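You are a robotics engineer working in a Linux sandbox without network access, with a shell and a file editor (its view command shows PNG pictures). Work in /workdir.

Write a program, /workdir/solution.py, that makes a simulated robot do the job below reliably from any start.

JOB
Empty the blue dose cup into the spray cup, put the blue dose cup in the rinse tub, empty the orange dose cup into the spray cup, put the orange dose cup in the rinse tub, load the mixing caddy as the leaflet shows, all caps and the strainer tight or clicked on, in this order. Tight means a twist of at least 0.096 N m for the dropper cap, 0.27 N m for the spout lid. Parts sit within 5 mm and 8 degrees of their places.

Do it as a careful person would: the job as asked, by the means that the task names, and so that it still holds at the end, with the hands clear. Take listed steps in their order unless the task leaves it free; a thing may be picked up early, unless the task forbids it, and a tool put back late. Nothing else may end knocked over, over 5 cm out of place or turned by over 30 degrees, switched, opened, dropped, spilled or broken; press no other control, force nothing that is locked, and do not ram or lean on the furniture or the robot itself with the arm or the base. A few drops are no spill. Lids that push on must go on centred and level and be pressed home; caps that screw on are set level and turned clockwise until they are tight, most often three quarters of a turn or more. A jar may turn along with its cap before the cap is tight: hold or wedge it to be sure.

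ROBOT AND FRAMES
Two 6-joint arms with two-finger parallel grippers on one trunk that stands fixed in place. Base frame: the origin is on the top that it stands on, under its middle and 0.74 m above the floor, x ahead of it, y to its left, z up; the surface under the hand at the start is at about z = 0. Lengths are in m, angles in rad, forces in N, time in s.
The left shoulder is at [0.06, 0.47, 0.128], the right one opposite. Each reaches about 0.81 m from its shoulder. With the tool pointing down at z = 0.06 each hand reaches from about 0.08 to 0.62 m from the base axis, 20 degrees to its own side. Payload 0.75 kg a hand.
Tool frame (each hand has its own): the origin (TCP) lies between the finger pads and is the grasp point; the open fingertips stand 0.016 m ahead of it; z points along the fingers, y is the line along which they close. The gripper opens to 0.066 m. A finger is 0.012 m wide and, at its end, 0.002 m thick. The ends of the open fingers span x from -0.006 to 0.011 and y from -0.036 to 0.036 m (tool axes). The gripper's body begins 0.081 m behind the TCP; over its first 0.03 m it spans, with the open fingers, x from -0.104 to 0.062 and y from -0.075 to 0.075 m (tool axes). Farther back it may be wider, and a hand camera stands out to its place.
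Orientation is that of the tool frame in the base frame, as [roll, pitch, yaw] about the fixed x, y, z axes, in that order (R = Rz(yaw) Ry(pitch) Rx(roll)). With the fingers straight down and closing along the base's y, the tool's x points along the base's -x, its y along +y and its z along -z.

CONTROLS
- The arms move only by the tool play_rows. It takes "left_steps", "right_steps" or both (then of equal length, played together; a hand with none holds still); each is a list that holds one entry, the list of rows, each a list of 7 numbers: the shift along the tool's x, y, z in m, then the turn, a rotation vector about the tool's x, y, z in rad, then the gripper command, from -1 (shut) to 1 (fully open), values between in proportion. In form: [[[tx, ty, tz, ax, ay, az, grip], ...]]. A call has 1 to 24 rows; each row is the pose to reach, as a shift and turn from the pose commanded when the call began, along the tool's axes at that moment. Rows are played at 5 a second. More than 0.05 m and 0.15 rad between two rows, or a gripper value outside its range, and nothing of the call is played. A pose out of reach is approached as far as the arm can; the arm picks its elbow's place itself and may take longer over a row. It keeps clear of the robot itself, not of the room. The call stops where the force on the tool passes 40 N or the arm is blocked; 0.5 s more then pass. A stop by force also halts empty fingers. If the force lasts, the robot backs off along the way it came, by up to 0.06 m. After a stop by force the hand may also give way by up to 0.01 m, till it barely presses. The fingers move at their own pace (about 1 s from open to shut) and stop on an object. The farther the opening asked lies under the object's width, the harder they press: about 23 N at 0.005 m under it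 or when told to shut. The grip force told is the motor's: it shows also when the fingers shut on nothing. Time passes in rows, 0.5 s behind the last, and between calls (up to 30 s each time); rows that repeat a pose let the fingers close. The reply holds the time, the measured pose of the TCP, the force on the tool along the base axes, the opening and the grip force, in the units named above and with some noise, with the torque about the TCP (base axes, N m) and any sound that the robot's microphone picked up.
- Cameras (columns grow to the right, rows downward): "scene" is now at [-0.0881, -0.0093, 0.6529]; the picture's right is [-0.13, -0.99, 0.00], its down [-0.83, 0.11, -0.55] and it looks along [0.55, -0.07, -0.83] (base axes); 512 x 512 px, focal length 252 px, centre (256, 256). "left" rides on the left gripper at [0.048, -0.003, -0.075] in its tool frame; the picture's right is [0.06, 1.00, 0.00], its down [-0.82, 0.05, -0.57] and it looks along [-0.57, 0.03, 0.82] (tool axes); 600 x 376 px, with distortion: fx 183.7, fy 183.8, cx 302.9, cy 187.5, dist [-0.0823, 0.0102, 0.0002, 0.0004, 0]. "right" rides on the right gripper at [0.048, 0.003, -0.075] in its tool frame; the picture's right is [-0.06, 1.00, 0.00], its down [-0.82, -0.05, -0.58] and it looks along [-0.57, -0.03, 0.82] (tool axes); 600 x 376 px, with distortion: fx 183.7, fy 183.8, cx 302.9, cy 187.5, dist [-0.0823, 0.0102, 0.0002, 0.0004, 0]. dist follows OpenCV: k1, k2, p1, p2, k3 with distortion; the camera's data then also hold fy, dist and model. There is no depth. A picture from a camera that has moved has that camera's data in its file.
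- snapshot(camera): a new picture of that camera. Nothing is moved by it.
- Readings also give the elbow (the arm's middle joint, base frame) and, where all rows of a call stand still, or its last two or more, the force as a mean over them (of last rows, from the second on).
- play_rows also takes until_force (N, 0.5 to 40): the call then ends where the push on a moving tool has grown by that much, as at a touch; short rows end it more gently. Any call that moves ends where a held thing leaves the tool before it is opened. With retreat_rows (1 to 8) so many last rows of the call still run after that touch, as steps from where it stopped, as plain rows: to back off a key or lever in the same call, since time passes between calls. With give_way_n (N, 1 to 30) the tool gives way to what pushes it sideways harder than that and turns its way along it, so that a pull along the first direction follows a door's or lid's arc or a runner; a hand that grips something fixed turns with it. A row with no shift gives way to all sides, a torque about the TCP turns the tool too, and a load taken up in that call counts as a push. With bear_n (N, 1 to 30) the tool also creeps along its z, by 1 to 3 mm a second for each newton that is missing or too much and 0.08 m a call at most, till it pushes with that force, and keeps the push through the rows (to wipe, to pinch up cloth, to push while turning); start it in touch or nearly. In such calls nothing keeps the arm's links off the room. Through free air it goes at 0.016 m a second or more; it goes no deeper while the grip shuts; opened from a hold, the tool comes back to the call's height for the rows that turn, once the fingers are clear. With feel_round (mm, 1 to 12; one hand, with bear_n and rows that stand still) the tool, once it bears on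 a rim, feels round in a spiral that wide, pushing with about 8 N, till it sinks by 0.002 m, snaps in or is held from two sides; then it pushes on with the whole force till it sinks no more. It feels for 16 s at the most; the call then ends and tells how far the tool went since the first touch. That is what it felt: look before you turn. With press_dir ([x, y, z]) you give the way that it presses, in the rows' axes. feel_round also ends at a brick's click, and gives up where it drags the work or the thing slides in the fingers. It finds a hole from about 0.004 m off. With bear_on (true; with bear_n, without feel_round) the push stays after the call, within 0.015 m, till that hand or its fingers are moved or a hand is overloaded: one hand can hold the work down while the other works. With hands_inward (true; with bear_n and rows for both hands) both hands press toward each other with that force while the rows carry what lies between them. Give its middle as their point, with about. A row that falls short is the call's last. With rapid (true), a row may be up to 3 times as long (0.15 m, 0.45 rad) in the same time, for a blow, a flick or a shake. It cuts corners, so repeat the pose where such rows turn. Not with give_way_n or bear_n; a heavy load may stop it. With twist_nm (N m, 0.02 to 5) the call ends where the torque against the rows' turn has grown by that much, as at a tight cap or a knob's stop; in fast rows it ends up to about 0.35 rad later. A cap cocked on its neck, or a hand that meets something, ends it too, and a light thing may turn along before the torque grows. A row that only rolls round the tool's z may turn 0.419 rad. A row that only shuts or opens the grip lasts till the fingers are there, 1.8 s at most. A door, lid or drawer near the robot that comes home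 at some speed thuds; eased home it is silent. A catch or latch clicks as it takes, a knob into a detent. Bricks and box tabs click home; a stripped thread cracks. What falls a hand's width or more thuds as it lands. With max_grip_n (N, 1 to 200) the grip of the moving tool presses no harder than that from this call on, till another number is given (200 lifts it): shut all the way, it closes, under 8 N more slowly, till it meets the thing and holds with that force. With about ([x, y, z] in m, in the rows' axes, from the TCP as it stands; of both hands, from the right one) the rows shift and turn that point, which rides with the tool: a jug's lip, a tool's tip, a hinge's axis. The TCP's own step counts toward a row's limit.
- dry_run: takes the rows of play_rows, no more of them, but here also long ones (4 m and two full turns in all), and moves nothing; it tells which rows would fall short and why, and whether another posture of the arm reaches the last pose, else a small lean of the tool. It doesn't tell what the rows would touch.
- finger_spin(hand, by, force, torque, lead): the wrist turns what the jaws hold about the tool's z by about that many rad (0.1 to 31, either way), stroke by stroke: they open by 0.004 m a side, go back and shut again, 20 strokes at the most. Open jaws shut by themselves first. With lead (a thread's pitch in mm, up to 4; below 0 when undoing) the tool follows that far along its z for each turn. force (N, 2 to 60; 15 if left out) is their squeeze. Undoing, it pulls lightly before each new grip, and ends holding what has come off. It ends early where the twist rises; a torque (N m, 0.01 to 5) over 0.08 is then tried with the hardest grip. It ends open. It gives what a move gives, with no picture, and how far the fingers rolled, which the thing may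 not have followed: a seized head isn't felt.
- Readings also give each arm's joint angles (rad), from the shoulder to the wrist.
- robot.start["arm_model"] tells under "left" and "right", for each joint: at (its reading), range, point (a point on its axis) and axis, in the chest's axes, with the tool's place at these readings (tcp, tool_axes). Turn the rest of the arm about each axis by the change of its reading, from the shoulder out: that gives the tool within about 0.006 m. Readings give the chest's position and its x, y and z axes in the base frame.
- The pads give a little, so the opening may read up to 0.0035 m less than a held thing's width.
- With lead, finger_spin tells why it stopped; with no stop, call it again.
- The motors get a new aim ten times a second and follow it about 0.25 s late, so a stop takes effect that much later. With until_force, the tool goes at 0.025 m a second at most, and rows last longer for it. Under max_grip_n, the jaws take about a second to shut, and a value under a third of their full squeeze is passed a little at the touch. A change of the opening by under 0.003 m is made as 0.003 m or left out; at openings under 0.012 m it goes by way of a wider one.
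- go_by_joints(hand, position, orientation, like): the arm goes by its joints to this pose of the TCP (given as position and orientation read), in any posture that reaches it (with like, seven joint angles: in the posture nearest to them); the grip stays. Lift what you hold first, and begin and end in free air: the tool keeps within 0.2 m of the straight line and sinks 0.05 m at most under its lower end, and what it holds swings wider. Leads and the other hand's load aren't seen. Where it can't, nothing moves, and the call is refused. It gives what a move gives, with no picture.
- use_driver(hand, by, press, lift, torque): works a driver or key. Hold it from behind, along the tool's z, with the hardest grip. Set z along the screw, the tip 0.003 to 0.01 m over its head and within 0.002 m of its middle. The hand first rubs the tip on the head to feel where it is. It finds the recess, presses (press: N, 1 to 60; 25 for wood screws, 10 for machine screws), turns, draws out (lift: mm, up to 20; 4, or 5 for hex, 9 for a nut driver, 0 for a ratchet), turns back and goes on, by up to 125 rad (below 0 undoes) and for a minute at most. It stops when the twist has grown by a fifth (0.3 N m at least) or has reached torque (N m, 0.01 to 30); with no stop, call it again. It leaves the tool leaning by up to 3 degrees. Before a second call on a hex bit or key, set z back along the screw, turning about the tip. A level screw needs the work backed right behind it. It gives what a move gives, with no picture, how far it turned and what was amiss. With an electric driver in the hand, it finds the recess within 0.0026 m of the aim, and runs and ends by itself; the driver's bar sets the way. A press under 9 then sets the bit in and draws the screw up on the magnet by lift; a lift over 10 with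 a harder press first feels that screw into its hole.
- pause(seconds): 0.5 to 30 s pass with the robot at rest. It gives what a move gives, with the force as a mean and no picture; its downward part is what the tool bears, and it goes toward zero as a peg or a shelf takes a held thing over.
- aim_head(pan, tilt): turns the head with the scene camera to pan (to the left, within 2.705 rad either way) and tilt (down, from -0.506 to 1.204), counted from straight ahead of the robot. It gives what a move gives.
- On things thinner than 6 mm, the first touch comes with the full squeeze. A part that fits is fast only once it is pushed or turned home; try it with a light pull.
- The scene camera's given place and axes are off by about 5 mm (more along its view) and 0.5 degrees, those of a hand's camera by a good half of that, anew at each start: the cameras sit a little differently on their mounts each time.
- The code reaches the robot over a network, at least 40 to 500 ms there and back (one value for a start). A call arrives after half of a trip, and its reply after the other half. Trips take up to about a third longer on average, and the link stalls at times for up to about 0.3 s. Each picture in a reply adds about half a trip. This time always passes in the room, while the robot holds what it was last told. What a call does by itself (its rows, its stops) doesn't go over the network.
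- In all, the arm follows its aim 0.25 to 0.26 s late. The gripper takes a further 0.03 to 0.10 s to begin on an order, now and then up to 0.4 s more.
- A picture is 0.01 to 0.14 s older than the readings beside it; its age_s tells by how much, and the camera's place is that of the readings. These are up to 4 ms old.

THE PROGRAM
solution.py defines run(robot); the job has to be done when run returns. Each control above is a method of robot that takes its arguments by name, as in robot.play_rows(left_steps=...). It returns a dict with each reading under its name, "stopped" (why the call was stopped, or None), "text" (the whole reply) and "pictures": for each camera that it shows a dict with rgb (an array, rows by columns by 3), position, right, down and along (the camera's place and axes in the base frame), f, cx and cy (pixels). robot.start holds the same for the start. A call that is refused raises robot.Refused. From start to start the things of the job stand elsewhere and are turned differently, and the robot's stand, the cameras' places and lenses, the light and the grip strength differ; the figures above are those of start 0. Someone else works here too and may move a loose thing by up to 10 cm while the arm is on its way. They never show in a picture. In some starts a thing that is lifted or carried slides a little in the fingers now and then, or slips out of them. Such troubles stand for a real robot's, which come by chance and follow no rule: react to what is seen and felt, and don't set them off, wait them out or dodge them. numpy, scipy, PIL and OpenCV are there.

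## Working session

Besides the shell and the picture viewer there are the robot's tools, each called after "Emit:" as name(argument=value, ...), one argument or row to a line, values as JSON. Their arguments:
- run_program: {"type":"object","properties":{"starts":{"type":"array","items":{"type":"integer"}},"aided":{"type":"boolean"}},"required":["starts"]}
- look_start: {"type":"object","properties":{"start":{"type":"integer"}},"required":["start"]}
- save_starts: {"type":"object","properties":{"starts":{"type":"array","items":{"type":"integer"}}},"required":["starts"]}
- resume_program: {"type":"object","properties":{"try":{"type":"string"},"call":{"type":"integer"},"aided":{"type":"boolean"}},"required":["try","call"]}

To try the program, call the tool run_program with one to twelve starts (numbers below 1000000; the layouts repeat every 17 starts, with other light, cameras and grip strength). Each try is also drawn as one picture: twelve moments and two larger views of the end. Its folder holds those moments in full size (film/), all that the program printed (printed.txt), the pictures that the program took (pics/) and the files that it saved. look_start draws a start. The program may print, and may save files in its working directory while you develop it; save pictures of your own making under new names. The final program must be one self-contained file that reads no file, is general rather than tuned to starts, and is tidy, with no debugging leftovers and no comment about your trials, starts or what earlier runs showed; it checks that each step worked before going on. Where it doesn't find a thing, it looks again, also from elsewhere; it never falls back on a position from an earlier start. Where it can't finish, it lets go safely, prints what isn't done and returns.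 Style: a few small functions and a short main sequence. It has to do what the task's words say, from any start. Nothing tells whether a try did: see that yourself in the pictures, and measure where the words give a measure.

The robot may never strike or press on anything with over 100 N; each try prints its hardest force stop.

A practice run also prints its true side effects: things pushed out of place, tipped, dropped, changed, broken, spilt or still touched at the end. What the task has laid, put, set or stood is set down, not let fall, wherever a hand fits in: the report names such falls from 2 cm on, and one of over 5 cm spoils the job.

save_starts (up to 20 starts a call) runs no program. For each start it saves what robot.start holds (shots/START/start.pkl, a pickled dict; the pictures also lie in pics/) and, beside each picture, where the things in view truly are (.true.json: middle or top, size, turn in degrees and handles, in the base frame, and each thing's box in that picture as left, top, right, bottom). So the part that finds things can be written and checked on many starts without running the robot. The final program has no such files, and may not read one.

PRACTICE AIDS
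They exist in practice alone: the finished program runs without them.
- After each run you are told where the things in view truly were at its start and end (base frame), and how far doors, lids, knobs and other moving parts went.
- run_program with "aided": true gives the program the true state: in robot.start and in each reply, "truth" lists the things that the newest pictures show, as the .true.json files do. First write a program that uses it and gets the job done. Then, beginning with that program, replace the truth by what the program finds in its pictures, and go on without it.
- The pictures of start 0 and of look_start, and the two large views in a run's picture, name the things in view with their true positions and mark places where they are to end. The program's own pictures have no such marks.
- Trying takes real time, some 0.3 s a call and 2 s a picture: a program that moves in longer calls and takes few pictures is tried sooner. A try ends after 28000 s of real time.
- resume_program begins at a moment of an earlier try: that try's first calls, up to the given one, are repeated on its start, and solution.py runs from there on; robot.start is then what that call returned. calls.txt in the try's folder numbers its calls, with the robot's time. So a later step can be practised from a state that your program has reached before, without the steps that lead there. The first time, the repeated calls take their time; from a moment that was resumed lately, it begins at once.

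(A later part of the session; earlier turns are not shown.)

```bash
cd /workdir; cat src/p7_handling.py
```

```text
# ---------------------------------------------------------------- choosing grips and places

PAD_MIDDLE = 2.5 * MM
AZIMUTHS = turn(Z, np.arange(0, 360, 10) * DEG)


@dataclass(eq=False)
class Grip:
    """The tool's pose on a round thing, the width between the fingers there, and how wide they open and how hard they press."""
    pose: np.ndarray
    width: float
    opening: float
    force: float
    cost: float


def grips(name, height, depth, leans, force=200, cost=0.0, slack=14):
    """Grips across a thing at a height in mm, which lies at a depth ahead of the TCP; the first lean on its axis is the best."""
    shape = SHAPES[name]
    width = 2 * np.interp(height * MM, shape.z, shape.r)
    return [Grip(shift(z=height * MM) @ turn(Y, np.pi + lean * DEG) @ shift(-PAD_MIDDLE * min(abs(lean) / 30, 1), 0, -depth * MM),
                 width, min(width + slack * MM, OPENING), force, cost + abs(lean - leans[0]) / 40) for lean in leans]


def end_grips(name, depth):
    """Grips on both ends of a thing that lies."""
    length = SHAPES[name].height
    return [Grip(shift(z=length / 2) @ turn(X, side * np.pi / 2) @ shift(-PAD_MIDDLE, 0, -depth * MM), length, length + 0.012, 200, 2)
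            for side in (1, -1)]


def cap_grips(name, height):
    return (grips(name, height - 8, 8, (0, 12, -12)) + grips(name, height - 6.5, 10, (30, -30, 45, -45, 60, -60), cost=1)
            + grips(name, height / 2, 10, (135, -135), cost=1) + end_grips(name, 8))


def bottle_grips(name, waist):
    return (grips(name, SHAPES[name].height / MM - 8, 8, (0, 15, -15, 30, -30))
            + grips(name, waist, 2, (50, -50, 65, -65, 40, -40), cost=1.5))


GRIPS = {
    **{state + name: bottle_grips(state + name, waist) for name, waist in zip(BOTTLES, (92, 72, 58)) for state in ("", "capped ")},
    **{name: cap_grips(name, 19) for name in DROPPER_CAPS},
    **{name: grips(name, 29, 6, (40, 30, -40, -30, -55, 15, 0), force=7) for name in DOSE_CUPS},
    "spray cup": grips("spray cup", 68, 4, (0, 15, -15, 30, -30, 45, -45), force=14),
    "spout lid": grips("spout lid", 28, 11, (0, 12, -12, 25, -25)),
    "strainer": grips("strainer", 18.5, 12, (45, -45, 55, -55, 35, -35, 0, 135, -135), slack=11) + end_grips("strainer", 12),
    "dust cap": cap_grips("dust cap", 28),
}


@dataclass
class Seat:
    """Where a thing belongs: a pose on another thing, or on the table, and how far it goes in after the first touch."""
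    base: Thing
    offset: np.ndarray
    depth: float = 0.0

    @property
    def pose(self):
        return self.base.pose @ self.offset if self.base else self.offset

    def moved(self, step):
        return Seat(self.base, self.offset @ step, self.depth)

    def miss(self, thing):
        """Where a thing's foot is, seen from the seat."""
        return (inverse(self.pose) @ thing.pose)[:3, 3]

    def holds(self, thing):
        miss = self.miss(thing)
        return (norm(miss[:2]) < (4 if self.depth else 15) * MM and -9 * MM < miss[Z] < 3.5 * MM
                and tilt_of(inverse(self.pose) @ thing.pose) < 6 * DEG and not thing.holder)


@contextmanager
def imagined(thing, seat):
    """Has a thing on a seat for the time being."""
    kept = thing.anchor, thing.holder, thing.base
    thing.anchor, thing.holder, thing.base = seat.offset @ inverse(thing.local_pose) @ thing.anchor, None, seat.base
    yield
    thing.anchor, thing.holder, thing.base = kept


def posture_cost(q):
    """Low where the joints are far from their limits and the wrist is not wound up; endless beyond the limits."""
    spare = limit_room(q)
    return np.where(spare > 0, 0.25 * q[..., 3] ** 2 + 0.06 * q[..., 5] ** 2 + 2 * np.maximum(0.45 - spare, 0), np.inf)


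def tightness_cost(gaps):
    return np.where(gaps > 0.5 * MM, 0.4 / np.maximum(gaps / MM, 0.5) ** 0.5, np.inf)


def holding_costs(world, arm, thing, seat, hold, opening):
    """For each azimuth of a hold, how awkward it is to have a thing on a seat, to back off from it and to lift it."""
    tools = seat.pose @ AZIMUTHS @ hold
    q = arm.joints_to(np.array([tools, tools @ shift(z=-0.05), shift(z=0.02 + seat.depth) @ tools]))
    costs = posture_cost(q[0]) + np.where(limit_room(q[1:]).min(0) > -0.05, 0, np.inf)
    lever = norm(seat.pose[:2, 2] * (hold[2, 3] - thing.shape.height / 2))
    costs += np.where((tilt_of(tools) > 100 * DEG) & (lever < 0.04), 8 * tools[:, 2, 1] ** 2, np.inf)
    fine = np.isfinite(costs)
    if fine.any():
        costs[fine] += tightness_cost((room(world, arm, q[:, fine], opening, without=[thing]) - [[0], [4 * MM], [2 * MM]]).min(0))
    return costs + world.whims() + world.whims(len(costs)) / 2


def grip_costs(world, thing, seat):
    """How awkward it is to hold a thing on a seat, for each arm, grip and azimuth."""
    return np.array([[holding_costs(world, arm, thing, seat, grip.pose, grip.opening) + grip.cost / 2
                      for grip in GRIPS[thing.name]] for arm in world.arms])


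@dataclass
class Hold:
    """An arm with a grip at one azimuth of a thing, or at several in the order of a clockwise turn."""
    arm: Arm
    grip: Grip
    poses: np.ndarray


def taking_costs(world, thing):
    """How awkward it is, for each arm and grip, to take a thing from where it is; if it is held, only that grip is to be had."""
    if thing.holder:
        return np.array([[0 if arm is thing.holder and grip is arm.grip else np.inf for grip in GRIPS[thing.name]] for arm in world.arms])
    return grip_costs(world, thing, Seat(None, thing.pose)).min(-1)


def choose_hold(world, thing, later_costs):
    """The best hold on a thing where it is, given what each arm and grip will cost later on; None if there is none."""
    costs = grip_costs(world, thing, Seat(None, thing.pose)) + later_costs[..., None]
    if np.isfinite(costs.min()):
        arm, number, azimuth = np.unravel_index(costs.argmin(), costs.shape)
        grip = GRIPS[thing.name][number]
        return Hold(world.arms[arm], grip, AZIMUTHS[azimuth] @ grip.pose)
    return None


def free_seats(world, thing, near):
    """Resting poses on the bare table and the boards, with room around them, those near a place first."""
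    spots = grid(np.arange(0.13, 0.45, 0.02), np.arange(-0.34, 0.35, 0.02), [0])
    floors = world.floor_under(spots[:, None] + (thing.shape.radius + 0.012) * circle(12))
    spots = spots[(np.ptp(floors, axis=1) == 0) & (floors[:, 0] < 0.01)]
    gaps = clearance(spots[:, None] + UP * 0.025 + thing.shape.radius * circle(12), [
        body for body in world.bodies([thing]) if body[0].height > 0.01]).min(1)
    spots = spots[np.argsort(norm(spots[:, :2] - near) - 6 * gaps)[:np.sum(gaps > 0.015)]]
    for _ in range(6):
        if len(spots):
            yield Seat(None, world.resting(thing, spots[:1], False)[0])
            spots = spots[norm(spots - spots[0]) > 0.06]


def stopover_seats(world, thing):
    """Free seats near the middle; a thing that does not stand may also be laid down, with any heading."""
    seats = list(free_seats(world, thing, (0.27, np.clip(thing.middle[Y], -0.1, 0.1))))
    lying = [Seat(None, world.resting(thing, np.array([[*seat.pose[:2, 3], heading]]), True)[0])
             for seat in seats[:3] for heading in np.arange(0, 360, 90) * DEG]
    return seats * (thing.name != "strainer") + lying * bool(tilt_of(thing.pose) > 45 * DEG or thing.name == "strainer")


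def stopover(world, thing, final_costs):
    """A seat to which a thing can be brought and from which it can be gripped so as to go on, with each grip's cost there."""
    seats, first_costs = stopover_seats(world, thing), taking_costs(world, thing)
    costs = [grip_costs(world, thing, seat).min(-1) for seat in seats]
    totals = [(first_costs + cost).min() + min((cost + final_costs).min(), 50) + tilt_of(seat.pose) for seat, cost in zip(seats, costs)]
    if not np.isfinite(min(totals, default=np.inf)):
        raise Trouble(f"neither hand can take the {thing.name} anywhere")
    return seats[np.argmin(totals)], costs[np.argmin(totals)]


def turned_seat(world, arm, thing, seat):
    """The seat, spun about its axis so that the arm gets the held thing there best."""
    hold = inverse(thing.local_pose)
    costs = holding_costs(world, arm, thing, seat, hold, arm.grip.opening)
    if not np.isfinite(costs.min()):
        raise Trouble(f"the {arm.name} arm cannot bring the {thing.name} to its place")
    return seat.moved(AZIMUTHS[np.argmin(costs + 0.15 * effort(arm.q, arm.joints_to(seat.pose @ AZIMUTHS @ hold)))])


# ---------------------------------------------------------------- picking and placing

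def confirm(cell, arm, thing, *around):
    """Looks from where the hand is and makes sure that a thing, and others if in view, are where they were believed to be."""
    before, shares = thing.middle, cell.look(arm, thing, *around)
    for seen in (thing, *around):
        if shares.get(seen, seen is not thing) < FOUND_SHARE or norm(thing.middle - before) > 0.015:
            seen.doubted = True
            raise Trouble(f"the {seen.name} is not where it was")


def approach(cell, thing, hold):
    """Brings the open fingers round a thing, looking on the way."""
    arm = hold.arm
    arm.opening = hold.grip.opening
    travel(cell.world, arm, arm.joints_to(thing.pose @ hold.poses @ shift(z=-0.05)))
    confirm(cell, arm, thing)
    arm.settle(thing.pose @ hold.poses @ shift(z=-0.024), 1.5 * MM)
    confirm(cell, arm, thing)
    arm.settle(thing.pose @ hold.poses, 0.8 * MM)


def squeeze(arm, thing, grip):
    arm.set_fingers(0, grip.force)
    if not -6 * MM < arm.width - grip.width < 3 * MM:
        raise Trouble(f"the fingers did not get the {thing.name}")


def pick(cell, thing, hold):
    """Grips a thing, which centres it between the fingers, and lifts it."""
    arm, grip = hold.arm, hold.grip
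    approach(cell, thing, hold)
    error = gap(arm.tool, thing.pose @ hold.poses) * (1, 0, 1, 0, 1, 0)
    squeeze(arm, thing, grip)
    thing.put(arm.tool @ nudge(error) @ inverse(hold.poses), np.array([1.5 * MM, 0.5 * MM, 1.5 * MM, 1.5 * DEG, 3 * DEG, 1.5 * DEG]), arm)
    arm.grip = grip
    arm.glide(shift(z=0.02) @ arm.tool)
    confirm(cell, arm, thing)


def tool_for(thing, seat, height):
    """The tool's pose at which the held thing is at a height over its seat."""
    return shift(z=height) @ seat.pose @ inverse(thing.local_pose)


def lower(thing, seat):
    """Lowers a held thing step by step; false if it meets something before it is on its seat."""
    arm = thing.holder
    arm.settle(tool_for(thing, seat, seat.depth + 2.5 * MM), 0.6 * MM if seat.depth else 1.5 * MM, thing.local_pose[:3, 3])
    for height in [*np.arange(seat.depth - 5 * MM, MM, -9 * MM), -2 * MM]:
        arm.glide(tool_for(thing, seat, height), 0.004, free=False)
        if (thing.pose[2, 3] - seat.pose[2, 3]) > max(height, 0) + 3 * MM:
            return False
    return True


def set_down(cell, thing, seat):
    """Carries a held thing over a seat, lines it up, with the other hand's camera if it has to fit, and lowers it."""
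    world, arm, helper, postures = cell.world, thing.holder, thing.holder.partner, []
    seat, around = turned_seat(world, arm, thing, seat), [seat.base] if seat.base else []
    travel(world, arm, arm.joints_to(tool_for(thing, seat, seat.depth + 0.02)))
    for attempt in range(7):
        confirm(cell, arm, thing, *around)
        if seat.depth:
            arm.settle(tool_for(thing, seat, seat.depth + 6 * MM), MM, thing.local_pose[:3, 3])
            if attempt < 2:
                with suppress(Trouble):
                    cell.aim(helper, seat.pose[:3, 3] + UP * seat.depth, 0.07 + thing.shape.reach, postures)
                    postures.append(helper.q)
            cell.look(helper if postures else arm)
        arrived = lower(thing, seat.moved(shift(*(attempt > 1) * MM * circle(5)[attempt % 5])))
        for base in around:
            base.jostle()
        if arrived:
            return
        arm.glide(tool_for(thing, seat, seat.depth + 6 * MM))
    raise Trouble(f"the {thing.name} does not go onto its place")


def back_off(arm, opening):
    """Takes the strain out of the arm, opens the fingers and draws them away."""
    arm.follow([arm.q], free=False)
    arm.set_fingers(opening)
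    arm.glide(arm.tool @ shift(z=-0.04), 0.01)


def let_go(cell, thing, base=None):
    arm = thing.holder
    thing.put(thing.pose, spread(1.2 * MM, 2 * MM, 2 * DEG, 2 * DEG), base=base)
    back_off(arm, arm.grip.opening)
    confirm(cell, arm, thing)
    cell.rest()


def take_for(cell, thing, later_costs):
    """Gets a thing into a hand, with a grip that suits what is to come; sets it down and grips anew if need be."""
    world = cell.world
    for _ in range(4):
        costs = later_costs()
        if not thing.holder:
            pick(cell, thing, choose_hold(world, thing, costs) or choose_hold(world, thing, stopover(world, thing, costs)[1]))
        if np.isfinite(taking_costs(world, thing) + costs).any():
            return
        set_down(cell, thing, stopover(world, thing, costs)[0])
        let_go(cell, thing)
    raise Trouble(f"no grip on the {thing.name} suits")


def put(cell, thing, seat):
    """Brings a thing to a seat, unless it is there already."""
    if not seat.holds(thing):
        take_for(cell, thing, lambda: grip_costs(cell.world, thing, seat).min(-1))
        set_down(cell, thing, seat)
        let_go(cell, thing, seat.base)
    if not seat.holds(thing):
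        raise Trouble(f"the {thing.name} does not sit right")


def make_room(cell, thing, cost):
    """Moves a thing to a free seat if what is to be done with it costs much, and much less there."""
    world, cost_here = cell.world, cost()
    if cost_here < 6:
        return
    best, taking = (cost_here - 2, None), taking_costs(world, thing)
    for seat in free_seats(world, thing, (0.25, 0)):
        with imagined(thing, seat):
            total = cost() + (taking + grip_costs(world, thing, seat).min(-1)).min() / 4
        if total < best[0]:
            best = total, seat
    if best[1]:
        put(cell, thing, best[1])


# ---------------------------------------------------------------- pouring

POUR_TILTS = np.arange(0, 126, 12.5) * DEG


def pouring_tools(dose, cup, hold, heading, side):
    """The tool's poses as a dose cup tips, toward a heading and over a side of its rim, into the cup's mouth."""
    mouth = carry(cup.pose, UP[None] * cup.shape.height)[0]
    heights = 14 * MM + 36 * MM * np.maximum(np.cos(POUR_TILTS), 0) ** 2
    lips = (shift(*mouth) @ turn(Z, heading))[..., None, :, :] @ shift(-6 * MM, 0, heights) @ turn(Y, POUR_TILTS)
    return lips @ (shift(-dose.shape.radius, 0, -dose.shape.height) @ turn(Z, side) @ hold)[..., None, :, :]


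def plan_pour(world, arm, dose, cup, hold, width):
    """The cost, heading and side of the best pour with a hold; the liquid runs out between the fingers."""
    closing = np.arctan2(hold[1, 1], hold[0, 1])
    heading, side = grid(np.arange(0, 360, 15) * DEG, np.array([60, 90, 120, -60, -90, -120]) * DEG - closing).T
    q = arm.joints_to(pouring_tools(dose, cup, hold, heading, side))
    costs = posture_cost(q).max(-1) + np.where(np.abs(np.diff(q, axis=1)).max((1, 2)) < 0.6, 0, np.inf) + np.cos(side + closing) ** 2
    for best in np.argsort(costs)[:min(np.isfinite(costs).sum(), 20)]:
        if room(world, arm, q[best], width, (dose, inverse(hold))).min() > 4 * MM:
            return costs[best], heading[best], side[best]
    return np.inf, None, None


def pouring_costs(world, dose, cup):
    return np.array([[plan_pour(world, arm, dose, cup, grip.pose, grip.width)[0] for grip in GRIPS[dose.name]] for arm in world.arms])


def pour(cell, dose, cup):
    """Tips a held dose cup over the cup, looking while it is still too upright to run, and lets it drain."""
    world, arm = cell.world, dose.holder
    cost, *way = plan_pour(world, arm, dose, cup, inverse(dose.local_pose), arm.width)
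    if not np.isfinite(cost):
        raise Trouble(f"the {dose.name} cannot be tipped over the {cup.name}")

    def path():
        return arm.joints_to(pouring_tools(dose, cup, inverse(dose.local_pose), *way))

    travel(world, arm, arm.joints_to(shift(z=0.012) @ arm.tool_at(path()[0])))
    confirm(cell, arm, dose, cup)
    arm.go(path()[:4], 0.015)
    confirm(cell, arm, dose, cup)
    arm.settle(arm.tool_at(path()[3]), 2 * MM)
    arm.go(path()[4:], 0.008)
    cell.robot.pause(seconds=5)
    world.belief.loosen(cup.slot[6:], (4 * MM) ** 2)
    confirm(cell, arm, dose)
    tilt = tilt_of(dose.pose)
    arm.go(path()[::-1], 0.02)
    if tilt < 105 * DEG:
        raise Trouble(f"the {dose.name} did not tip far enough")


def empty(cell, dose, cup, next_seat):
    """Empties a dose cup into the cup, if possible with a grip that also gets it to its next seat."""
    world = cell.world

    def costs():
        return pouring_costs(world, dose, cup) + np.minimum(grip_costs(world, dose, next_seat).min(-1), 10)

    if not dose.holder:
        make_room(cell, cup, lambda: costs().min())
    take_for(cell, dose, costs)
    pour(cell, dose, cup)
```

```bash
cd /workdir; cat src/p8_closing.py src/p9_job.py; cat dev/full.py dev/tr.py dev/ck.py dev/dv.py dev/sh.py
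```

```text
# ---------------------------------------------------------------- screwing and clicking

@dataclass
class Thread:
    """How far a cap overlaps its jar when set on and when tight, the twist to reach, and how far it may have to turn."""
    loose: float
    tight: float
    torque: float
    longest_turn: float = 1200 * DEG


THREADS = {**{name: Thread(10.5 * MM, 14.5 * MM, 0.25) for name in DROPPER_CAPS},
           "spout lid": Thread(6 * MM, 10.5 * MM, 0.34)}


def side_grips(name, heights):
    return [grip for height in heights for grip in grips(name, height, 8, (60, 50, 70, 80, -60, -70, -80, -90))]


def twist_grips(name, height, depth):
    return (grips(name, height, depth, (0, 10, -10, 20, -20, 30, -30), slack=10)
            + grips(name, height + 1, 10, (45, -45, 55, -55), cost=1, slack=10))


SIDE_GRIPS = {"reducer": side_grips("reducer", (55, 80, 105)), "gloss": side_grips("gloss", (45, 62, 80)),
              "paint": side_grips("paint", (38, 48, 60)), "spray cup": side_grips("spray cup", (38, 47, 56))}
TWIST_GRIPS = {**{name: twist_grips(name, 12, 8) for name in DROPPER_CAPS},
               "spout lid": twist_grips("spout lid", 7, 9)}


def longest_run(fine):
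    """The longest row of fine azimuths, clockwise."""
    runs = np.split(np.arange(2 * len(fine)), np.nonzero(~np.tile(fine, 2))[0])
    return max((run[fine[run % len(fine)]] for run in runs), key=len)[::-1] % len(fine)


def twist_choices(world, arm, jar, cap):
    """For each grip on a cap: joint readings at all azimuths, which of them are possible, and the arm's surface there."""
    for grip in TWIST_GRIPS[cap.name]:
        q = arm.joints_to(cap.pose @ AZIMUTHS @ grip.pose)
        fine = limit_room(q) > 0
        if fine.sum() > 2:
            fine[fine] = room(world, arm, q[fine], grip.opening, without=[jar, cap]) > 1.5 * MM
            yield grip, fine, np.concatenate([carry(pose, shape.skin) for shape, pose in arm.bodies(q, grip.opening)[:-1]], -2)


def side_holds(world, arm, jar, cap):
    """The least awkward ways to hold a jar by its side, a few for each grip."""
    for grip in SIDE_GRIPS[jar.name]:
        tools = jar.pose @ AZIMUTHS @ grip.pose
        q = arm.joints_to(np.array([tools, tools @ shift(z=-0.04)]))
        fine = np.nonzero((limit_room(q) > 0).all(0))[0]
        if len(fine):
            fine = fine[room(world, arm, q[:, fine], grip.opening, without=[jar, cap]).min(0) > 1.5 * MM]
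        for azimuth in fine[np.argsort(posture_cost(q[0, fine]))][:5:2]:
            yield Hold(arm, grip, AZIMUTHS[azimuth] @ grip.pose), q[0, azimuth]


def plan_twist(world, jar, cap):
    """One arm's hold on a jar and the other's on its cap that leave room for long strokes."""
    best = (-np.inf, None, None)
    for twister, holder in (world.arms, world.arms[::-1]):
        choices = list(twist_choices(world, twister, jar, cap))
        for hold, q in side_holds(world, holder, jar, cap):
            bodies = holder.bodies(q, hold.grip.width)[:-1]
            for grip, fine, skin in choices:
                costs = grip.cost + posture_cost(q) / 2 + world.whims()
                if 2 * np.log(np.clip(len(longest_run(fine)), 1, 16)) - costs <= best[0]:
                    continue
                gaps = np.zeros(len(fine))
                gaps[fine] = clearance(skin[fine], bodies).min(-1)
                for margin, bonus in ((25 * MM, 0), (15 * MM, -0.7), (7 * MM, -2)):
                    run = longest_run(gaps > margin)[:16]
                    score = 2 * np.log(len(run)) - costs + bonus if len(run) > 2 else -np.inf
                    if score > best[0]:
                        best = score, hold, Hold(twister, grip, AZIMUTHS[run] @ grip.pose)
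    return best


def entry_pose(world, cap, twist):
    """The azimuth of a twisting hold at which the hand has most room to come and go."""
    q = twist.arm.joints_to(cap.pose @ twist.poses[:, None] @ shift(z=[-0.02, -0.05]))
    gaps = np.where(limit_room(q) > -0.05, room(world, twist.arm, q, twist.grip.opening, without=[cap]), -1).min(-1)
    return int(np.argmax(gaps - 0.2 * MM * np.abs(np.linspace(-1, 1, len(gaps)))))


def swing(cap, twist, goal):
    """Turns the open hand round the cap to one of its azimuths."""
    q = twist.arm.joints_to(cap.pose @ twist.poses)
    now = effort(twist.arm.q, q).argmin()
    twist.arm.go(q[np.linspace(now, goal, abs(goal - now) + 1).round().astype(int)], 0.03)


def stroke(cap, twist, count):
    """Grips the cap and turns it through a number of azimuths, at most until its torque is reached; true if it resisted."""
    arm, limit = twist.arm, THREADS[cap.name].torque
    swing(cap, twist, 0)
    arm.settle(cap.pose @ twist.poses[0], 1.5 * MM)
    squeeze(arm, cap, twist.grip)
    ended = not arm.follow(arm.joints_to(cap.pose @ twist.poses[1:count + 1]), 0.025, free=False, twist_nm=limit)
    if ended and "torque" not in arm.stopped:
        raise Trouble(f"the {arm.name} arm was stopped: {arm.stopped}")
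    torque = (arm.command - arm.q)[5] * STIFFNESS[5] / -twist.grip.pose[2, 2]
    arm.follow([arm.q], free=False)
    arm.set_fingers(twist.grip.opening)
    return ended or torque > limit / 2


def screw_on(cell, jar, cap):
    """Holds a jar with one hand and turns the cap on it with the other, until it resists in two strokes running."""
    world, thread = cell.world, THREADS[cap.name]
    _, hold, twist = plan_twist(world, jar, cap)
    if not hold:
        raise Trouble(f"there is no room for both hands at the {jar.name}")
    approach(cell, jar, hold)
    squeeze(hold.arm, jar, hold.grip)
    entry = entry_pose(world, cap, twist)
    cap.jostle()
    approach(cell, cap, Hold(twist.arm, twist.grip, twist.poses[entry]))
    resisted = turned = 0
    while resisted < 2 and turned < thread.longest_turn:
        count = min(len(twist.poses) - 1, 3 if resisted else 99)
        resisted, turned = (resisted + 1) * stroke(cap, twist, count), turned + count * 10 * DEG
        cap.jostle()
        confirm(cell, twist.arm, cap)
    swing(cap, twist, entry)
    for hand in twist, hold:
        back_off(hand.arm, hand.grip.opening)
        cell.look(hand.arm, jar, cap)
        cell.rest(hand.arm)
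    if resisted < 2 or jar.shape.height - Seat(jar, np.eye(4)).miss(cap)[Z] < thread.tight - 2 * MM:
        raise Trouble(f"the {cap.name} does not get tight")


def close(cell, jar, cap):
    """Sets a cap on its jar, where both hands can get at it, and screws it tight; a bottle is then one thing with its cap."""
    world, overlap = cell.world, THREADS[cap.name].loose
    seat = Seat(jar, shift(z=jar.shape.height - overlap), overlap)

    def cost():
        with imagined(cap, seat):
            return 5.5 - plan_twist(world, jar, cap)[0]

    if not (cap.holder or seat.holds(cap)):
        make_room(cell, jar, cost)
    put(cell, cap, seat)
    screw_on(cell, jar, cap)
    if jar.name in BOTTLES:
        jar.name = "capped " + jar.name
        del world.things[cap.name]


def press(cell, part, snapped):
    """Pushes on a part's top with the shut fingertips, harder and harder until it has snapped home."""
    world = cell.world
    holds = [shift(z=part.shape.height) @ turn(Y, np.pi + lean * DEG) @ shift(-3.5 * MM, 0, -0.016) for lean in (0, 12, -12, 24, -24)]
    costs = np.array([[holding_costs(world, arm, part, Seat(None, part.pose), hold, 0) + number / 2
                       for number, hold in enumerate(holds)] for arm in world.arms])
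    if not np.isfinite(costs.min()):
        raise Trouble(f"neither hand can press on the {part.name}")
    side, number, azimuth = np.unravel_index(costs.argmin(), costs.shape)
    arm, hold = world.arms[side], AZIMUTHS[azimuth] @ holds[number]
    arm.opening = 0
    travel(world, arm, arm.joints_to(shift(z=0.03) @ part.pose @ hold))
    confirm(cell, arm, part)
    arm.settle(shift(z=3 * MM) @ part.pose @ hold, MM)
    for force in 8, 14, 19, 24, 28:
        home = snapped()
        arm.go([arm.joints_to(shift(z=-2 * MM) @ part.pose @ hold)], 0.004, push=-force * UP)
        if home:
            break
    arm.glide(shift(z=0.03) @ part.pose @ hold, 0.01)
    part.jostle()
    arm.opening = OPENING
    cell.rest()


def click_on(cell, part, seat):
    """Sets a part in its place and presses it home."""
    before = cell.arms[0].snaps

    def snapped():
        return cell.arms[0].snaps > before

    put(cell, part, seat)
    press(cell, part, snapped)
    if not (snapped() or inspect(cell, part) and seat.miss(part)[Z] < -2 * MM):
        raise Trouble(f"the {part.name} does not click on")


# ---------------------------------------------------------------- the job

TRIES = 6


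def height_over_floor(world, thing):
    skin = carry(thing.pose, thing.shape.skin)
    return (skin[:, Z] - world.floor_under(skin)).min()


def park(cell, thing):
    """Puts a held thing down by touch, on a free seat if it can get there."""
    world, arm = cell.world, thing.holder
    with suppress(Trouble):
        seat = turned_seat(world, arm, thing, stopover(world, thing, 0)[0])
        travel(world, arm, arm.joints_to(tool_for(thing, seat, 0.025)))
    height = height_over_floor(world, thing) + 5 * MM
    with suppress(Trouble):
        lower(thing, Seat(None, shift(z=-height) @ thing.pose, height))
    with suppress(Trouble):
        let_go(cell, thing)
    thing.doubted = True


def recover(cell, keep_load):
    """Frees the hands from what they touch and takes them out of the way, with a load that they still have or after parking it."""
    world = cell.world
    for arm in sorted(cell.arms, key=lambda arm: -arm.tool[2, 3]):
        load = world.load_of(arm)
        if load and arm.width < 0.6 * arm.grip.width:
            load.put(shift(z=-height_over_floor(world, load)) @ load.pose, spread(4 * MM, 2 * MM, 3 * DEG, 0))
            load.doubted, load = True, None
        with suppress(Trouble):
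            if load and keep_load:
                load.loosen(SLIDE_SPREAD)
                raised = arm.joints_to(shift(z=0.04) @ arm.tool)
                travel(world, arm, *(raised * (share, 1, 1, 1, 1, 1) for share in (0.4, 0.7, 1)))
                cell.look(arm, load)
            elif not load and room(world, arm, arm.q) < 0.01:
                back_off(arm, max(arm.width + 0.014, arm.opening))
    cell.rest()
    for arm in cell.arms:
        if world.load_of(arm) and not keep_load:
            park(cell, world.load_of(arm))


def review(cell, needed):
    """Looks for the things that a step needs if they are in doubt, and for all others that pictures did not bear out."""
    for thing in list(cell.world.things.values()):
        if thing in needed and not thing.known or thing.doubted and not thing.holder:
            try:
                find(cell, thing)
            except Trouble:
                if thing in needed:
                    raise
    cell.rest()


def attempt(cell, action, *arguments):
    """Does a step; after a mishap it frees the hands, looks where the things are, and tries again."""
    things = [item.base if isinstance(item, Seat) else item for item in arguments]
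    for failures in range(TRIES):
        cell.world.whim = max(failures - 1, 0)
        try:
            if failures:
                recover(cell, keep_load=failures % 3)
            review(cell, things)
            return action(cell, *arguments)
        except (Trouble, cell.robot.Refused) as trouble:
            reason = trouble
            for thing in things:
                thing.doubted = True
    raise Trouble(reason)


def steps_of_job(world):
    """The steps in their order, each as its words, an action and the action's arguments."""
    cup, lid = world["spray cup"], world["spout lid"]
    holes = {name: Seat(world["caddy"], shift(x, y, floor), FLOOR_HEIGHTS["caddy"] - floor) for name, (x, y, _, floor) in HOLES.items()}
    for name, x in zip(DOSE_CUPS, (0.035, -0.035)):
        in_tub = Seat(world["rinse tub"], shift(x, 0, FLOOR_HEIGHTS["rinse tub"]))
        yield f"empty the {name}", empty, world[name], cup, in_tub
        yield f"put the {name} in the rinse tub", put, world[name], in_tub
    for name in BOTTLES:
        yield f"stand the {name} in the caddy", put, world[name], holes[name]
    for name, cap_name in zip(BOTTLES, DROPPER_CAPS):
        yield f"screw the {cap_name} on the {name}", close, world[name], world[cap_name]
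        yield f"have the capped {name} in the caddy", put, world[name], holes[name]
    yield "stand the spray cup in the caddy", put, cup, holes["spray cup"]
    yield "screw the spout lid on", close, cup, lid
    yield "click the strainer in", click_on, world["strainer"], Seat(lid, shift(z=0.0255), 0.0085)
    yield "click the dust cap on", click_on, world["dust cap"], Seat(lid, shift(z=0.025), 0.018)


def run(robot):
    cell = Cell(robot)
    steps = list(steps_of_job(cell.world))
    try:
        survey(cell)
        while steps:
            attempt(cell, *steps[0][1:])
            steps.pop(0)
    except (Trouble, robot.Refused) as trouble:
        with suppress(robot.Refused):
            recover(cell, keep_load=False)
        print(f"Giving up, as {trouble}. Not done: " + "; ".join(step[0] for step in steps))
    cell.rest()
# dev: the whole job with tracing and a checkpoint before each step
from tr import *
CFG=json.load(open('/workdir/dev/cfg.json'))
_rec=World.reconsider
def reconsider(self,thing,views,reach):
    p=thing.pose; _rec(self,thing,views,reach); g=gap(p,thing.pose)
    if np.abs(g).max()>1e-9: note('reconsidered',thing.name,(p[:3,3]).round(3),round(tilt_of(p)/DEG),'->',thing.pose[:3,3].round(3),round(tilt_of(thing.pose)/DEG))
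    if reach>.1 or CFG.get('keep_views'): os.makedirs('views',exist_ok=True); c=G['cell']; R=c.robot; c.robot=None; [setattr(a,'robot',None) for a in c.arms]; pickle.dump((c,thing,views),open(f'views/{R.n}_{thing.name}.pkl','wb')); c.robot=R; [setattr(a,'robot',R) for a in c.arms]
World.reconsider=reconsider
_pt=lib.plan_twist
def plan_twist(*a):
    r=_pt(*a); note('plan_twist',short(r)); return r
lib.plan_twist=plan_twist
def gaps(cell):
    note('GAPS',' '.join(f'{abbr(t.name)}:{truth_gap(t)[0]},{truth_gap(t)[2]}/{truth_gap(t)[3]}' for t in cell.world.known(PARTS) if truth_gap(t)))
@guarded
def run(robot):
    cell=begin(robot,CFG.get('ck')); R=G['R']
    if not CFG.get('ck'): cell.steps=list(steps_of_job(cell.world)); cell.number=0
    try:
        if not CFG.get('ck'): lib.survey(cell); note('FOUND',' '.join(f'{abbr(t.name)}:{t.middle.round(3)},{tilt_of(t.pose)/DEG:.0f}' if t.known else abbr(t.name)+':MISSING' for t in cell.world.things.values())); gaps(cell)
        while cell.steps and cell.number<CFG.get('until',99):
            checkpoint(cell,str(cell.number)); note('STEP',cell.number,cell.steps[0][0],'real',round(time.time()-T0))
            attempt(cell,*cell.steps[0][1:]); cell.steps.pop(0); cell.number+=1
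        print('DONE',cell.number); note('DONE')
    except (Trouble,robot.Refused) as trouble:
        note('GIVING UP',trouble); print('GIVING UP at',cell.number,trouble)
        with suppress(robot.Refused): lib.recover(cell,False)
    cell.rest(); checkpoint(cell,'end')
# dev: tracing, checkpoints
from dv import *
import os,traceback,functools
T0=time.time()
LOG=open('out.txt','a',buffering=1) if os.path.basename(os.getcwd())!='dev' else sys.stdout
G={'R':None,'cell':None,'depth':0,'npic':0}
def note(*a):
    R=G['R']; print(f"[{R.n if R else 0:4d}]"+'  '*G['depth'],*a,file=LOG)
class Rec:
    def __init__(s,robot,n=0):
        s.r=robot; s.n=n; s.log=[('start',{},robot.start)]; s.start=robot.start; s.Refused=robot.Refused; s.truth={}; s.last=robot.start
    def __getattr__(s,n):
        def f(**k):
            r=getattr(s.r,n)(**k); s.n+=1; s.last=r
            s.log.append((n,k,{a:b for a,b in r.items() if a!='pictures'}))
            if r.get('stopped'): note('STOPPED',r['stopped'])
            t=r.get('text','')
            for line in t.split('\n'):
                if not line.startswith(('clock','left_','right_','chest','head','taken','right joints','left joints')) and line.strip(): note('TEXT',line[:200])
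            for x in r.get('truth') or []:
                if isinstance(x,dict) and 'name' in x:
                    try: s.truth[truth_name(x)]=x
                    except Exception: pass
            return r
        return f
    def save(s): pickle.dump(s.log,open('log.pkl','wb'))
def short(x):
    if isinstance(x,(Thing,ArmModel,Head)): return x.name
    if isinstance(x,Grip): return f'grip(w{x.width*1000:.0f},l{np.arctan2(-x.pose[0,2],-x.pose[2,2])/DEG:.0f})'
    if isinstance(x,Hold): return f'hold({x.arm.name},{short(x.grip)},{len(x.poses) if x.poses.ndim>2 else 1})'
    if isinstance(x,Seat): return f'seat({short(x.base)},{x.pose[:3,3].round(3)})'
    if isinstance(x,(float,np.floating)): return f'{x:.4g}'
    if isinstance(x,np.ndarray): return str(x.round(3)) if x.size<=6 else ('P'+str(x[:3,3].round(3)) if x.shape==(4,4) else '..')
    if isinstance(x,(Cell,World)): return ''
    if isinstance(x,(tuple,list)): return '('+','.join(short(y) for y in x[:6])+')'
    if isinstance(x,(str,int,bool,type(None))): return str(x)
    return type(x).__name__
def wrap(owner,name,result=False):
    f=getattr(owner,name)
    @functools.wraps(f)
    def g(*a,**k):
        note(name,*[short(x) for x in a],*[f'{p}={short(x)}' for p,x in k.items()]); G['depth']+=1
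        try: r=f(*a,**k)
        except Trouble as e:
            if not getattr(e,'told',0): note('TROUBLE',e); e.told=1
            raise
        finally: G['depth']-=1
        if result: note(' ->',short(r))
        return r
    setattr(owner,name,g)
    if owner is lib: globals()[name]=g
def abbr(n): w=n.split(); return w[0][:5] if len(w)==1 else w[0][:3]+'_'+w[1][:3]
_look=Cell.look
def look(self,camera,*focus,vague=False):
    w=self.world; before={t:t.local_pose for t in w.known()}; tool0=camera.tool if camera is not w.head else None
    sh=_look(self,camera,*focus,vague=vague); v=self.view; G['npic']+=1; n=G['R'].n
    mv={t:gap(p,t.local_pose) for t,p in before.items()}
    note('look',camera.name,'' if tool0 is None else 'dtool '+str((gap(tool0,camera.tool)[:3]*1000).round(1)),' '.join(f"{abbr(t.name)}:{100*x:.0f}"+(f"({norm(mv[t][:3])*1000:.1f},{norm(mv[t][3:])/DEG:.1f})" if norm(mv[t][:3])>.001 or norm(mv[t][3:])>DEG else '') for t,x in sh.items() if x<.5 and t.name!='leaflet' or t in focus or t.holder or norm(mv[t][:3])>.001 or norm(mv[t][3:])>DEG))
    if G.get('ov',True):
        os.makedirs('ov',exist_ok=True); cv2.imwrite(f'ov/{n:04d}_{camera.name}.jpg',overlay(w,v,1.5)[...,::-1],[1,85])
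    return sh
Cell.look=look
_settle=Arm.settle
def settle(self,tool,*a,**k):
    n=G['R'].n; r=_settle(self,tool,*a,**k); g=gap(tool,self.tool); note('settle',self.name,'calls',G['R'].n-n,'err',(g[:3]*1000).round(1),(g[3:]*1000).round(0)); return r
Arm.settle=settle
_sf=Arm.set_fingers
def sf(self,*a,**k):
    t=self.tool; r=_sf(self,*a,**k); note('fingers',self.name,short(a),'->',self.width,self.reply[self.name+'_finger_force'],'moved',(gap(t,self.tool)[:3]*1000).round(1)); return r
Arm.set_fingers=sf
def checkpoint(cell,tag):
    R=cell.robot; cell.robot=None
    for a in cell.arms: a.robot=None
    pickle.dump((cell,R.n),open(f'ck_{tag}.pkl','wb')); cell.robot=R
    for a in cell.arms: a.robot=R
    note('CHECKPOINT',tag,'call',R.n)
def begin(robot,ck=None):
    if ck:
        cell,n=pickle.load(open(ck if ck.startswith('/') else '/workdir/runs/'+ck,'rb')); R=Rec(robot,n); cell.robot=R
        for a in cell.arms:
            q=a.q; a.robot=R; a.learned=np.clip(a.learned,-.003,.003) if 'old' in G else a.learned
            if a.name+'_position' in robot.start: a.read(robot.start)
            if norm(q-a.q)>.03: print('RESUME MISMATCH',a.name,q-a.q); G['R']=R; a.take_command()
        for a,b in (cell.arms,cell.arms[::-1]): a.partner=b
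        G['R']=R
    else:
        R=G['R']=Rec(robot); cell=Cell(R)
    G['cell']=cell
    return cell
def guarded(f):
    def run(robot):
        t0=time.time()
        try: f(robot)
        except Exception: s=traceback.format_exc(); note(s); print(s[-600:])
        finally:
            G['R'].save(); print('real',round(time.time()-t0),'cpu',round(time.process_time()),'calls',G['R'].n)
    return run
def truth_gap(thing):
    x=G['R'].truth.get(thing.name)
    return x and (np.round(1000*(np.array(x.get('centre',x.get('top')))-thing.middle),1),'tilt',x.get('tilt'),round(tilt_of(thing.pose)/DEG,1))
for n in('pick','inspect','survey','set_down','let_go','stopover','find','tour','recover','park','pour','press','make_room'): wrap(lib,n,n in('inspect','stopover'))

_follow=Arm.follow
def follow(self,waypoints,*a,**k):
    q0=self.q; le=self.learned.copy(); r=_follow(self,waypoints,*a,**k)
    if r and k.get('free',True) and k.get('push') is None:
        held=[t.name for t in G['cell'].world.known() if t.holder is self] if G['cell'] else []
        pickle.dump((self.name,q0,np.array(waypoints),self.q,le,held),open('moves.pkl','ab'))
    return r
Arm.follow=follow
def tr(n): x=G['R'].truth.get(n); return x and (x['centre'],x['yaw'],x['tilt'],x.get('foot_top_z'))
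for n in('screw_on','approach','lower'): wrap(lib,n,n=='lower')
_stroke=lib.stroke
def stroke(cap,twist,count):
    r=_stroke(cap,twist,count); a=twist.arm; jar=G.get('jar') or dict(zip(DROPPER_CAPS,BOTTLES)).get(cap.name,'spray cup')
    note('stroke',count,short(twist.grip),'resisted',r,'cap z',(cap.pose[2,3]*1000).round(1),tr(cap.name),jar and tr(jar)); return r
lib.stroke=stroke
from dv import *
def load(path):
    import glob
    a,b=path.split('/'); cell,n=pickle.load(open(glob.glob(f'/workdir/runs/{a}*')[0]+f'/ck_{b}.pkl','rb'))
    for a,b in (cell.arms,cell.arms[::-1]): a.partner=b
    return cell
def why(w,arm,q,width=None,without=()):
    out=[]
    for i,(shape,pose) in enumerate(arm.bodies(q,width)[:-1]):
        p=carry(pose,shape.skin)
        for name,b in [(t.name,(t.shape,t.pose)) for t in w.known() if t not in without]+[('fix%d'%k,f) for k,f in enumerate(FIXTURES)]+[('partner%d'%k,f) for k,f in enumerate(arm.partner.bodies())]:
            out.append((round(float(1000*clearance(p,[b]).min()),1),i,name))
        out.append((round(float(1000*p[:,2].min()),1),i,'table'))
    return sorted(out)[:3]
# dev helpers on top of lib
import pickle,json,time,sys
sys.path.insert(0,'/workdir/dev')
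import lib
from lib import *
np.set_printoptions(precision=4,suppress=True,linewidth=200)
def tile(ims,n,path):
    h,w=max(i.shape[0] for i in ims),max(i.shape[1] for i in ims); W=np.zeros((h*((len(ims)+n-1)//n),w*n,3),np.uint8)
    for j,im in enumerate(ims): W[j//n*h:j//n*h+im.shape[0],j%n*w:j%n*w+im.shape[1]]=im
    cv2.imwrite(path,W[...,::-1])
def readq(arm,r):
    arm.q=JOINT_SIGNS[arm.name]*np.array(r[arm.name+'_joint angles'])[[0,1,3,4,5,6]]; arm.width=r[arm.name+'_width']
def new_world():
    b=Belief(); arms=[ArmModel(b,n) for n in('left','right')]; arms[0].partner,arms[1].partner=arms[::-1]; return World(b,arms)
def overlay(w,view,s=1,robot=False,crop=None):
    A=np.array([[s,0,(s-1)/2],[0,s,(s-1)/2]],float); size=(int(view.rgb.shape[1]*s),int(view.rgb.shape[0]*s))
    if crop is not None:
        c=view.project(crop[0])[0]; s=crop[2]/(2*crop[1]*view.focal[0]/norm(crop[0]-view.eye)); A=np.array([[s,0,crop[2]/2-s*c[0]],[0,s,crop[2]/2-s*c[1]]]); size=(crop[2],crop[2])
    im=cv2.warpAffine(view.rgb,A,size,flags=cv2.INTER_CUBIC)
    def dots(P,c):
        uv,ok=view.project(P)
        for u in (uv[ok]@A[:,:2].T+A[:,2]).round().astype(int):
            if 0<=u[0]<size[0] and 0<=u[1]<size[1]: im[u[1]:u[1]+1+(s>2.5),u[0]:u[0]+1+(s>2.5)]=c
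    for t in w.known(): dots(t.placed(w.visible_outline(view,t)),(255,0,255))
    if robot:
        for sh,p in view.robot_bodies+FIXTURES: dots(carry(p,sh.skin),(255,255,0))
    return im
def truth_name(t):
    n=t['name'].replace(' dropper','').replace('paint strainer','strainer').replace('mixing ','').replace(' inside','')
    if n=='dropper cap': n={29:'orange cap',27:'blue cap',25:'black cap'}[round(t['size'][0]*1000)]
    return n
def truths(s):
    T={}
    for c in('scene','left','right'):
        for t in json.load(open(f'/workdir/shots/{s%17}/pics/000_{c}.true.json'))['things']: T.setdefault(truth_name(t),t)
    return T
# python3 sh.py RUN n1 n2 ... [-c cols] [-s scale]: tile overlays
import sys,glob,cv2,numpy as np
a=sys.argv[1:]; cols=2; sc=.66
if '-c' in a: i=a.index('-c'); cols=int(a[i+1]); del a[i:i+2]
if '-s' in a: i=a.index('-s'); sc=float(a[i+1]); del a[i:i+2]
crop=None
if '-x' in a: i=a.index('-x'); crop=[int(v) for v in a[i+1].split(',')]; del a[i:i+2]
d=glob.glob(f'/workdir/runs/{a[0]}*')[0]; F=sorted(glob.glob(d+'/ov/*'))
sel=[]
for x in a[1:]:
    lo,hi=(x.split('-')+[x])[:2]; sel+=[f for f in F if int(lo)<=int(f.split('/')[-1][:4])<=int(hi)]
ims=[]
for f in sel:
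    im=cv2.imread(f)
    if crop: im=im[crop[1]:crop[3],crop[0]:crop[2]]
    im=cv2.resize(im,None,fx=sc,fy=sc,interpolation=cv2.INTER_AREA if sc<1 else cv2.INTER_CUBIC); cv2.putText(im,f.split('/')[-1][:-4],(4,16),0,.55,(0,0,255),2); ims.append(im)
h,w=max(i.shape[0] for i in ims),max(i.shape[1] for i in ims); W=np.zeros((h*((len(ims)+cols-1)//cols),w*cols,3),np.uint8)
for j,im in enumerate(ims): W[j//cols*h:j//cols*h+im.shape[0],j%cols*w:j%cols*w+im.shape[1]]=im
cv2.imwrite('/tmp/a.png',W); print(len(ims),W.shape)
```

```bash
cd /workdir/dev; export OMP_NUM_THREADS=1; python3 build.py; echo '{}' > cfg.json; cat ../solution.py; cat build.py; free -m; df -h /workdir | tail -1
```

```text
import sys
sys.path.insert(0,'/workdir/dev')
from full import run
"""python3 build.py -> /workdir/dev/lib.py (all parts concatenated); `final` also writes solution.py"""
import glob,sys
src=''.join(open(f).read() for f in sorted(glob.glob('/workdir/src/p*.py')))
open('/workdir/dev/lib.py','w').write(src)
if 'final' in sys.argv: open('/workdir/solution.py','w').write(src)
               total        used        free      shared  buff/cache   available
Mem:            3984         349        3356          13         504        3634
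Swap:              0           0           0
/dev/vda        252G  3.2G   78G   4% /
```

Emit:
run_program(
  starts=[2,7,15],
  aided=true,
)

```text
start 2: the program ran to its end; ended at 2535 s after 958 calls; force stops 0; side effects: none; picture: runs/035_start2/film.png
truly, at the start (base frame, m): blue dose cup middle [0.054, 0.195, 0.022], turned -156.0 degrees; spray cup middle [0.468, 0.14, 0.041], turned 172.0 degrees; rinse tub inside top [0.276, 0.488, 0.004], turned -99.0 degrees; orange dose cup middle [0.222, 0.389, 0.03], turned -73.0 degrees; mixing caddy middle [0.329, 0.049, 0.016], turned -89.0 degrees; reducer dropper middle [0.53, -0.218, 0.074], turned 100.0 degrees; gloss dropper middle [0.346, -0.229, 0.067], turned -95.0 degrees; paint dropper middle [0.149, -0.335, 0.049], turned 109.0 degrees; dropper cap middle [0.562, -0.292, 0.01], turned 20.0 degrees; dropper cap middle [0.266, -0.138, 0.018], turned 85.0 degrees; dropper cap middle [0.454, -0.036, 0.01], turned 149.0 degrees; spout lid middle [0.145, -0.001, 0.017], turned 0.0 degrees; paint strainer middle [0.489, 0.303, 0.007], turned 63.0 degrees; dust cap middle [0.362, 0.37, 0.022], turned -151.0 degrees; polishing cloth middle [0.338, -0.474, 0.017], its own corners [[0.346, -0.483, 0.001], [0.391, -0.389, 0.001], [0.364, -0.402, 0.034], [0.264, -0.606, 0.001]], 26% lying open; cup board middle [0.336, 0.3, 0.004], turned -90.0 degrees
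truly, at the end (base frame, m): blue dose cup middle [0.31, 0.483, 0.026], turned -87.0 degrees; spray cup middle [0.293, 0.045, 0.049], turned 151.0 degrees; rinse tub inside top [0.276, 0.488, 0.004], turned -99.0 degrees; orange dose cup middle [0.241, 0.493, 0.026], turned -51.0 degrees; mixing caddy middle [0.33, 0.047, 0.016], turned -89.0 degrees; reducer dropper middle [0.366, 0.129, 0.082], turned -179.0 degrees; gloss dropper middle [0.369, 0.042, 0.067], turned -66.0 degrees; paint dropper middle [0.371, -0.032, 0.057], turned 125.0 degrees; dropper cap middle [0.366, 0.129, 0.15], turned -163.0 degrees; dropper cap middle [0.369, 0.042, 0.12], turned 19.0 degrees; dropper cap middle [0.371, -0.032, 0.102], turned 15.0 degrees; spout lid middle [0.293, 0.045, 0.097], turned 32.0 degrees; paint strainer middle [0.489, 0.303, 0.007], turned 63.0 degrees; dust cap middle [0.362, 0.37, 0.022], turned -151.0 degrees; rinse tub middle [0.276, 0.488, 0.011], turned -99.0 degrees; polishing cloth middle [0.338, -0.474, 0.017], its own corners [[0.346, -0.483, 0.001], [0.391, -0.389, 0.001], [0.364, -0.402, 0.034], [0.264, -0.606, 0.001]], 26% lying open
GIVING UP at 15 neither hand can take the strainer anywhere
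real 2019 cpu 250 calls 956

start 7: the program ran to its end; ended at 1156 s after 481 calls; force stops 0; side effects: none; picture: runs/035_start7/film.png
truly, at the start (base frame, m): blue dose cup middle [0.383, 0.274, 0.03], turned -16.0 degrees; spray cup middle [0.287, 0.316, 0.049], turned -54.0 degrees; rinse tub inside top [0.309, 0.422, 0.004], turned -86.0 degrees; orange dose cup middle [0.078, 0.328, 0.022], turned -22.0 degrees; mixing caddy middle [0.336, 0.0, 0.016], turned -90.0 degrees; reducer dropper middle [0.465, -0.134, 0.074], turned 28.0 degrees; gloss dropper middle [0.333, -0.278, 0.067], turned -90.0 degrees; paint dropper middle [0.283, -0.38, 0.049], turned 37.0 degrees; dropper cap middle [0.472, 0.059, 0.01], turned 53.0 degrees; dropper cap middle [0.245, -0.195, 0.018], turned 90.0 degrees; dropper cap middle [0.164, -0.152, 0.01], turned 158.0 degrees; spout lid middle [0.049, 0.167, 0.017], turned 6.0 degrees; paint strainer middle [0.483, 0.243, 0.007], turned -94.0 degrees; dust cap middle [0.19, 0.097, 0.014], turned 159.0 degrees; polishing cloth middle [0.338, -0.524, 0.017], its own corners [[0.346, -0.533, 0.001], [0.391, -0.439, 0.001], [0.364, -0.452, 0.034], [0.264, -0.656, 0.001]], 26% lying open; cup board middle [0.336, 0.25, 0.004], turned -90.0 degrees
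truly, at the end (base frame, m): blue dose cup middle [0.341, 0.425, 0.026], turned -32.0 degrees; spray cup middle [0.287, 0.316, 0.049], turned -54.0 degrees; rinse tub inside top [0.309, 0.422, 0.004], turned -86.0 degrees; orange dose cup middle [0.273, 0.419, 0.026], turned 55.0 degrees; mixing caddy middle [0.336, -0.001, 0.016], turned -90.0 degrees; reducer dropper middle [0.373, 0.079, 0.082], turned 68.0 degrees; gloss dropper middle [0.375, -0.006, 0.067], turned -71.0 degrees; paint dropper middle [0.374, -0.081, 0.057], turned 68.0 degrees; dropper cap middle [0.373, 0.079, 0.15], turned -134.0 degrees; dropper cap middle [0.245, -0.195, 0.018], turned 90.0 degrees; dropper cap middle [0.164, -0.152, 0.01], turned 158.0 degrees; spout lid middle [0.049, 0.167, 0.017], turned 6.0 degrees; paint strainer middle [0.483, 0.243, 0.007], turned -94.0 degrees; dust cap middle [0.202, 0.097, 0.014], turned 93.0 degrees; polishing cloth middle [0.338, -0.524, 0.017], its own corners [[0.346, -0.533, 0.001], [0.391, -0.439, 0.001], [0.364, -0.452, 0.034], [0.264, -0.656, 0.001]], 26% lying open; rinse tub middle [0.309, 0.422, 0.011], turned -86.0 degrees
GIVING UP at 7 the orange cap is nowhere to be seen
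real 960 cpu 138 calls 481

start 15: the program ran to its end; ended at 1522 s after 622 calls; force stops 0; side effects: none; picture: runs/035_start15/film.png
truly, at the start (base frame, m): blue dose cup middle [0.561, 0.317, 0.022], turned -101.0 degrees; spray cup middle [0.426, 0.199, 0.049], turned -121.0 degrees; rinse tub inside top [0.286, 0.446, 0.004], turned -104.0 degrees; orange dose cup middle [0.263, 0.282, 0.03], turned 106.0 degrees; mixing caddy middle [0.336, 0.0, 0.016], turned -90.0 degrees; reducer dropper middle [0.511, -0.364, 0.074], turned 49.0 degrees; gloss dropper middle [0.333, -0.278, 0.067], turned -90.0 degrees; paint dropper middle [0.357, -0.397, 0.049], turned 13.0 degrees; dropper cap middle [0.068, -0.228, 0.01], turned 38.0 degrees; dropper cap middle [0.245, -0.195, 0.018], turned 90.0 degrees; dropper cap middle [0.202, -0.088, 0.01], turned -158.0 degrees; spout lid middle [0.19, 0.03, 0.017], turned -171.0 degrees; paint strainer middle [0.326, 0.199, 0.015], turned 73.0 degrees; dust cap middle [0.39, 0.339, 0.022], turned 21.0 degrees; polishing cloth middle [0.338, -0.524, 0.017], its own corners [[0.346, -0.533, 0.001], [0.391, -0.439, 0.001], [0.364, -0.452, 0.034], [0.264, -0.656, 0.001]], 26% lying open; cup board middle [0.318, 0.258, 0.004], turned -84.0 degrees
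truly, at the end (base frame, m): blue dose cup middle [0.32, 0.438, 0.026], turned 155.0 degrees; spray cup middle [0.426, 0.199, 0.049], turned -121.0 degrees; rinse tub inside top [0.286, 0.446, 0.004], turned -104.0 degrees; orange dose cup middle [0.253, 0.456, 0.026], turned 137.0 degrees; mixing caddy middle [0.336, 0.0, 0.016], turned -90.0 degrees; reducer dropper middle [0.374, 0.081, 0.082], turned 99.0 degrees; gloss dropper middle [0.372, -0.005, 0.067], turned -61.0 degrees; paint dropper middle [0.375, -0.079, 0.057], turned 46.0 degrees; dropper cap middle [0.374, 0.081, 0.15], turned -28.0 degrees; dropper cap middle [0.372, -0.005, 0.125], turned 70.0 degrees; dropper cap middle [0.202, -0.088, 0.01], turned -158.0 degrees; spout lid middle [0.19, 0.03, 0.017], turned -171.0 degrees; paint strainer middle [0.326, 0.199, 0.015], turned 73.0 degrees; dust cap middle [0.39, 0.339, 0.022], turned 21.0 degrees; rinse tub middle [0.286, 0.446, 0.011], turned -104.0 degrees; polishing cloth middle [0.338, -0.524, 0.017], its own corners [[0.346, -0.533, 0.001], [0.391, -0.439, 0.001], [0.364, -0.452, 0.034], [0.264, -0.656, 0.001]], 26% lying open
GIVING UP at 9 no clear way for the right arm
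real 1238 cpu 158 calls 622
```

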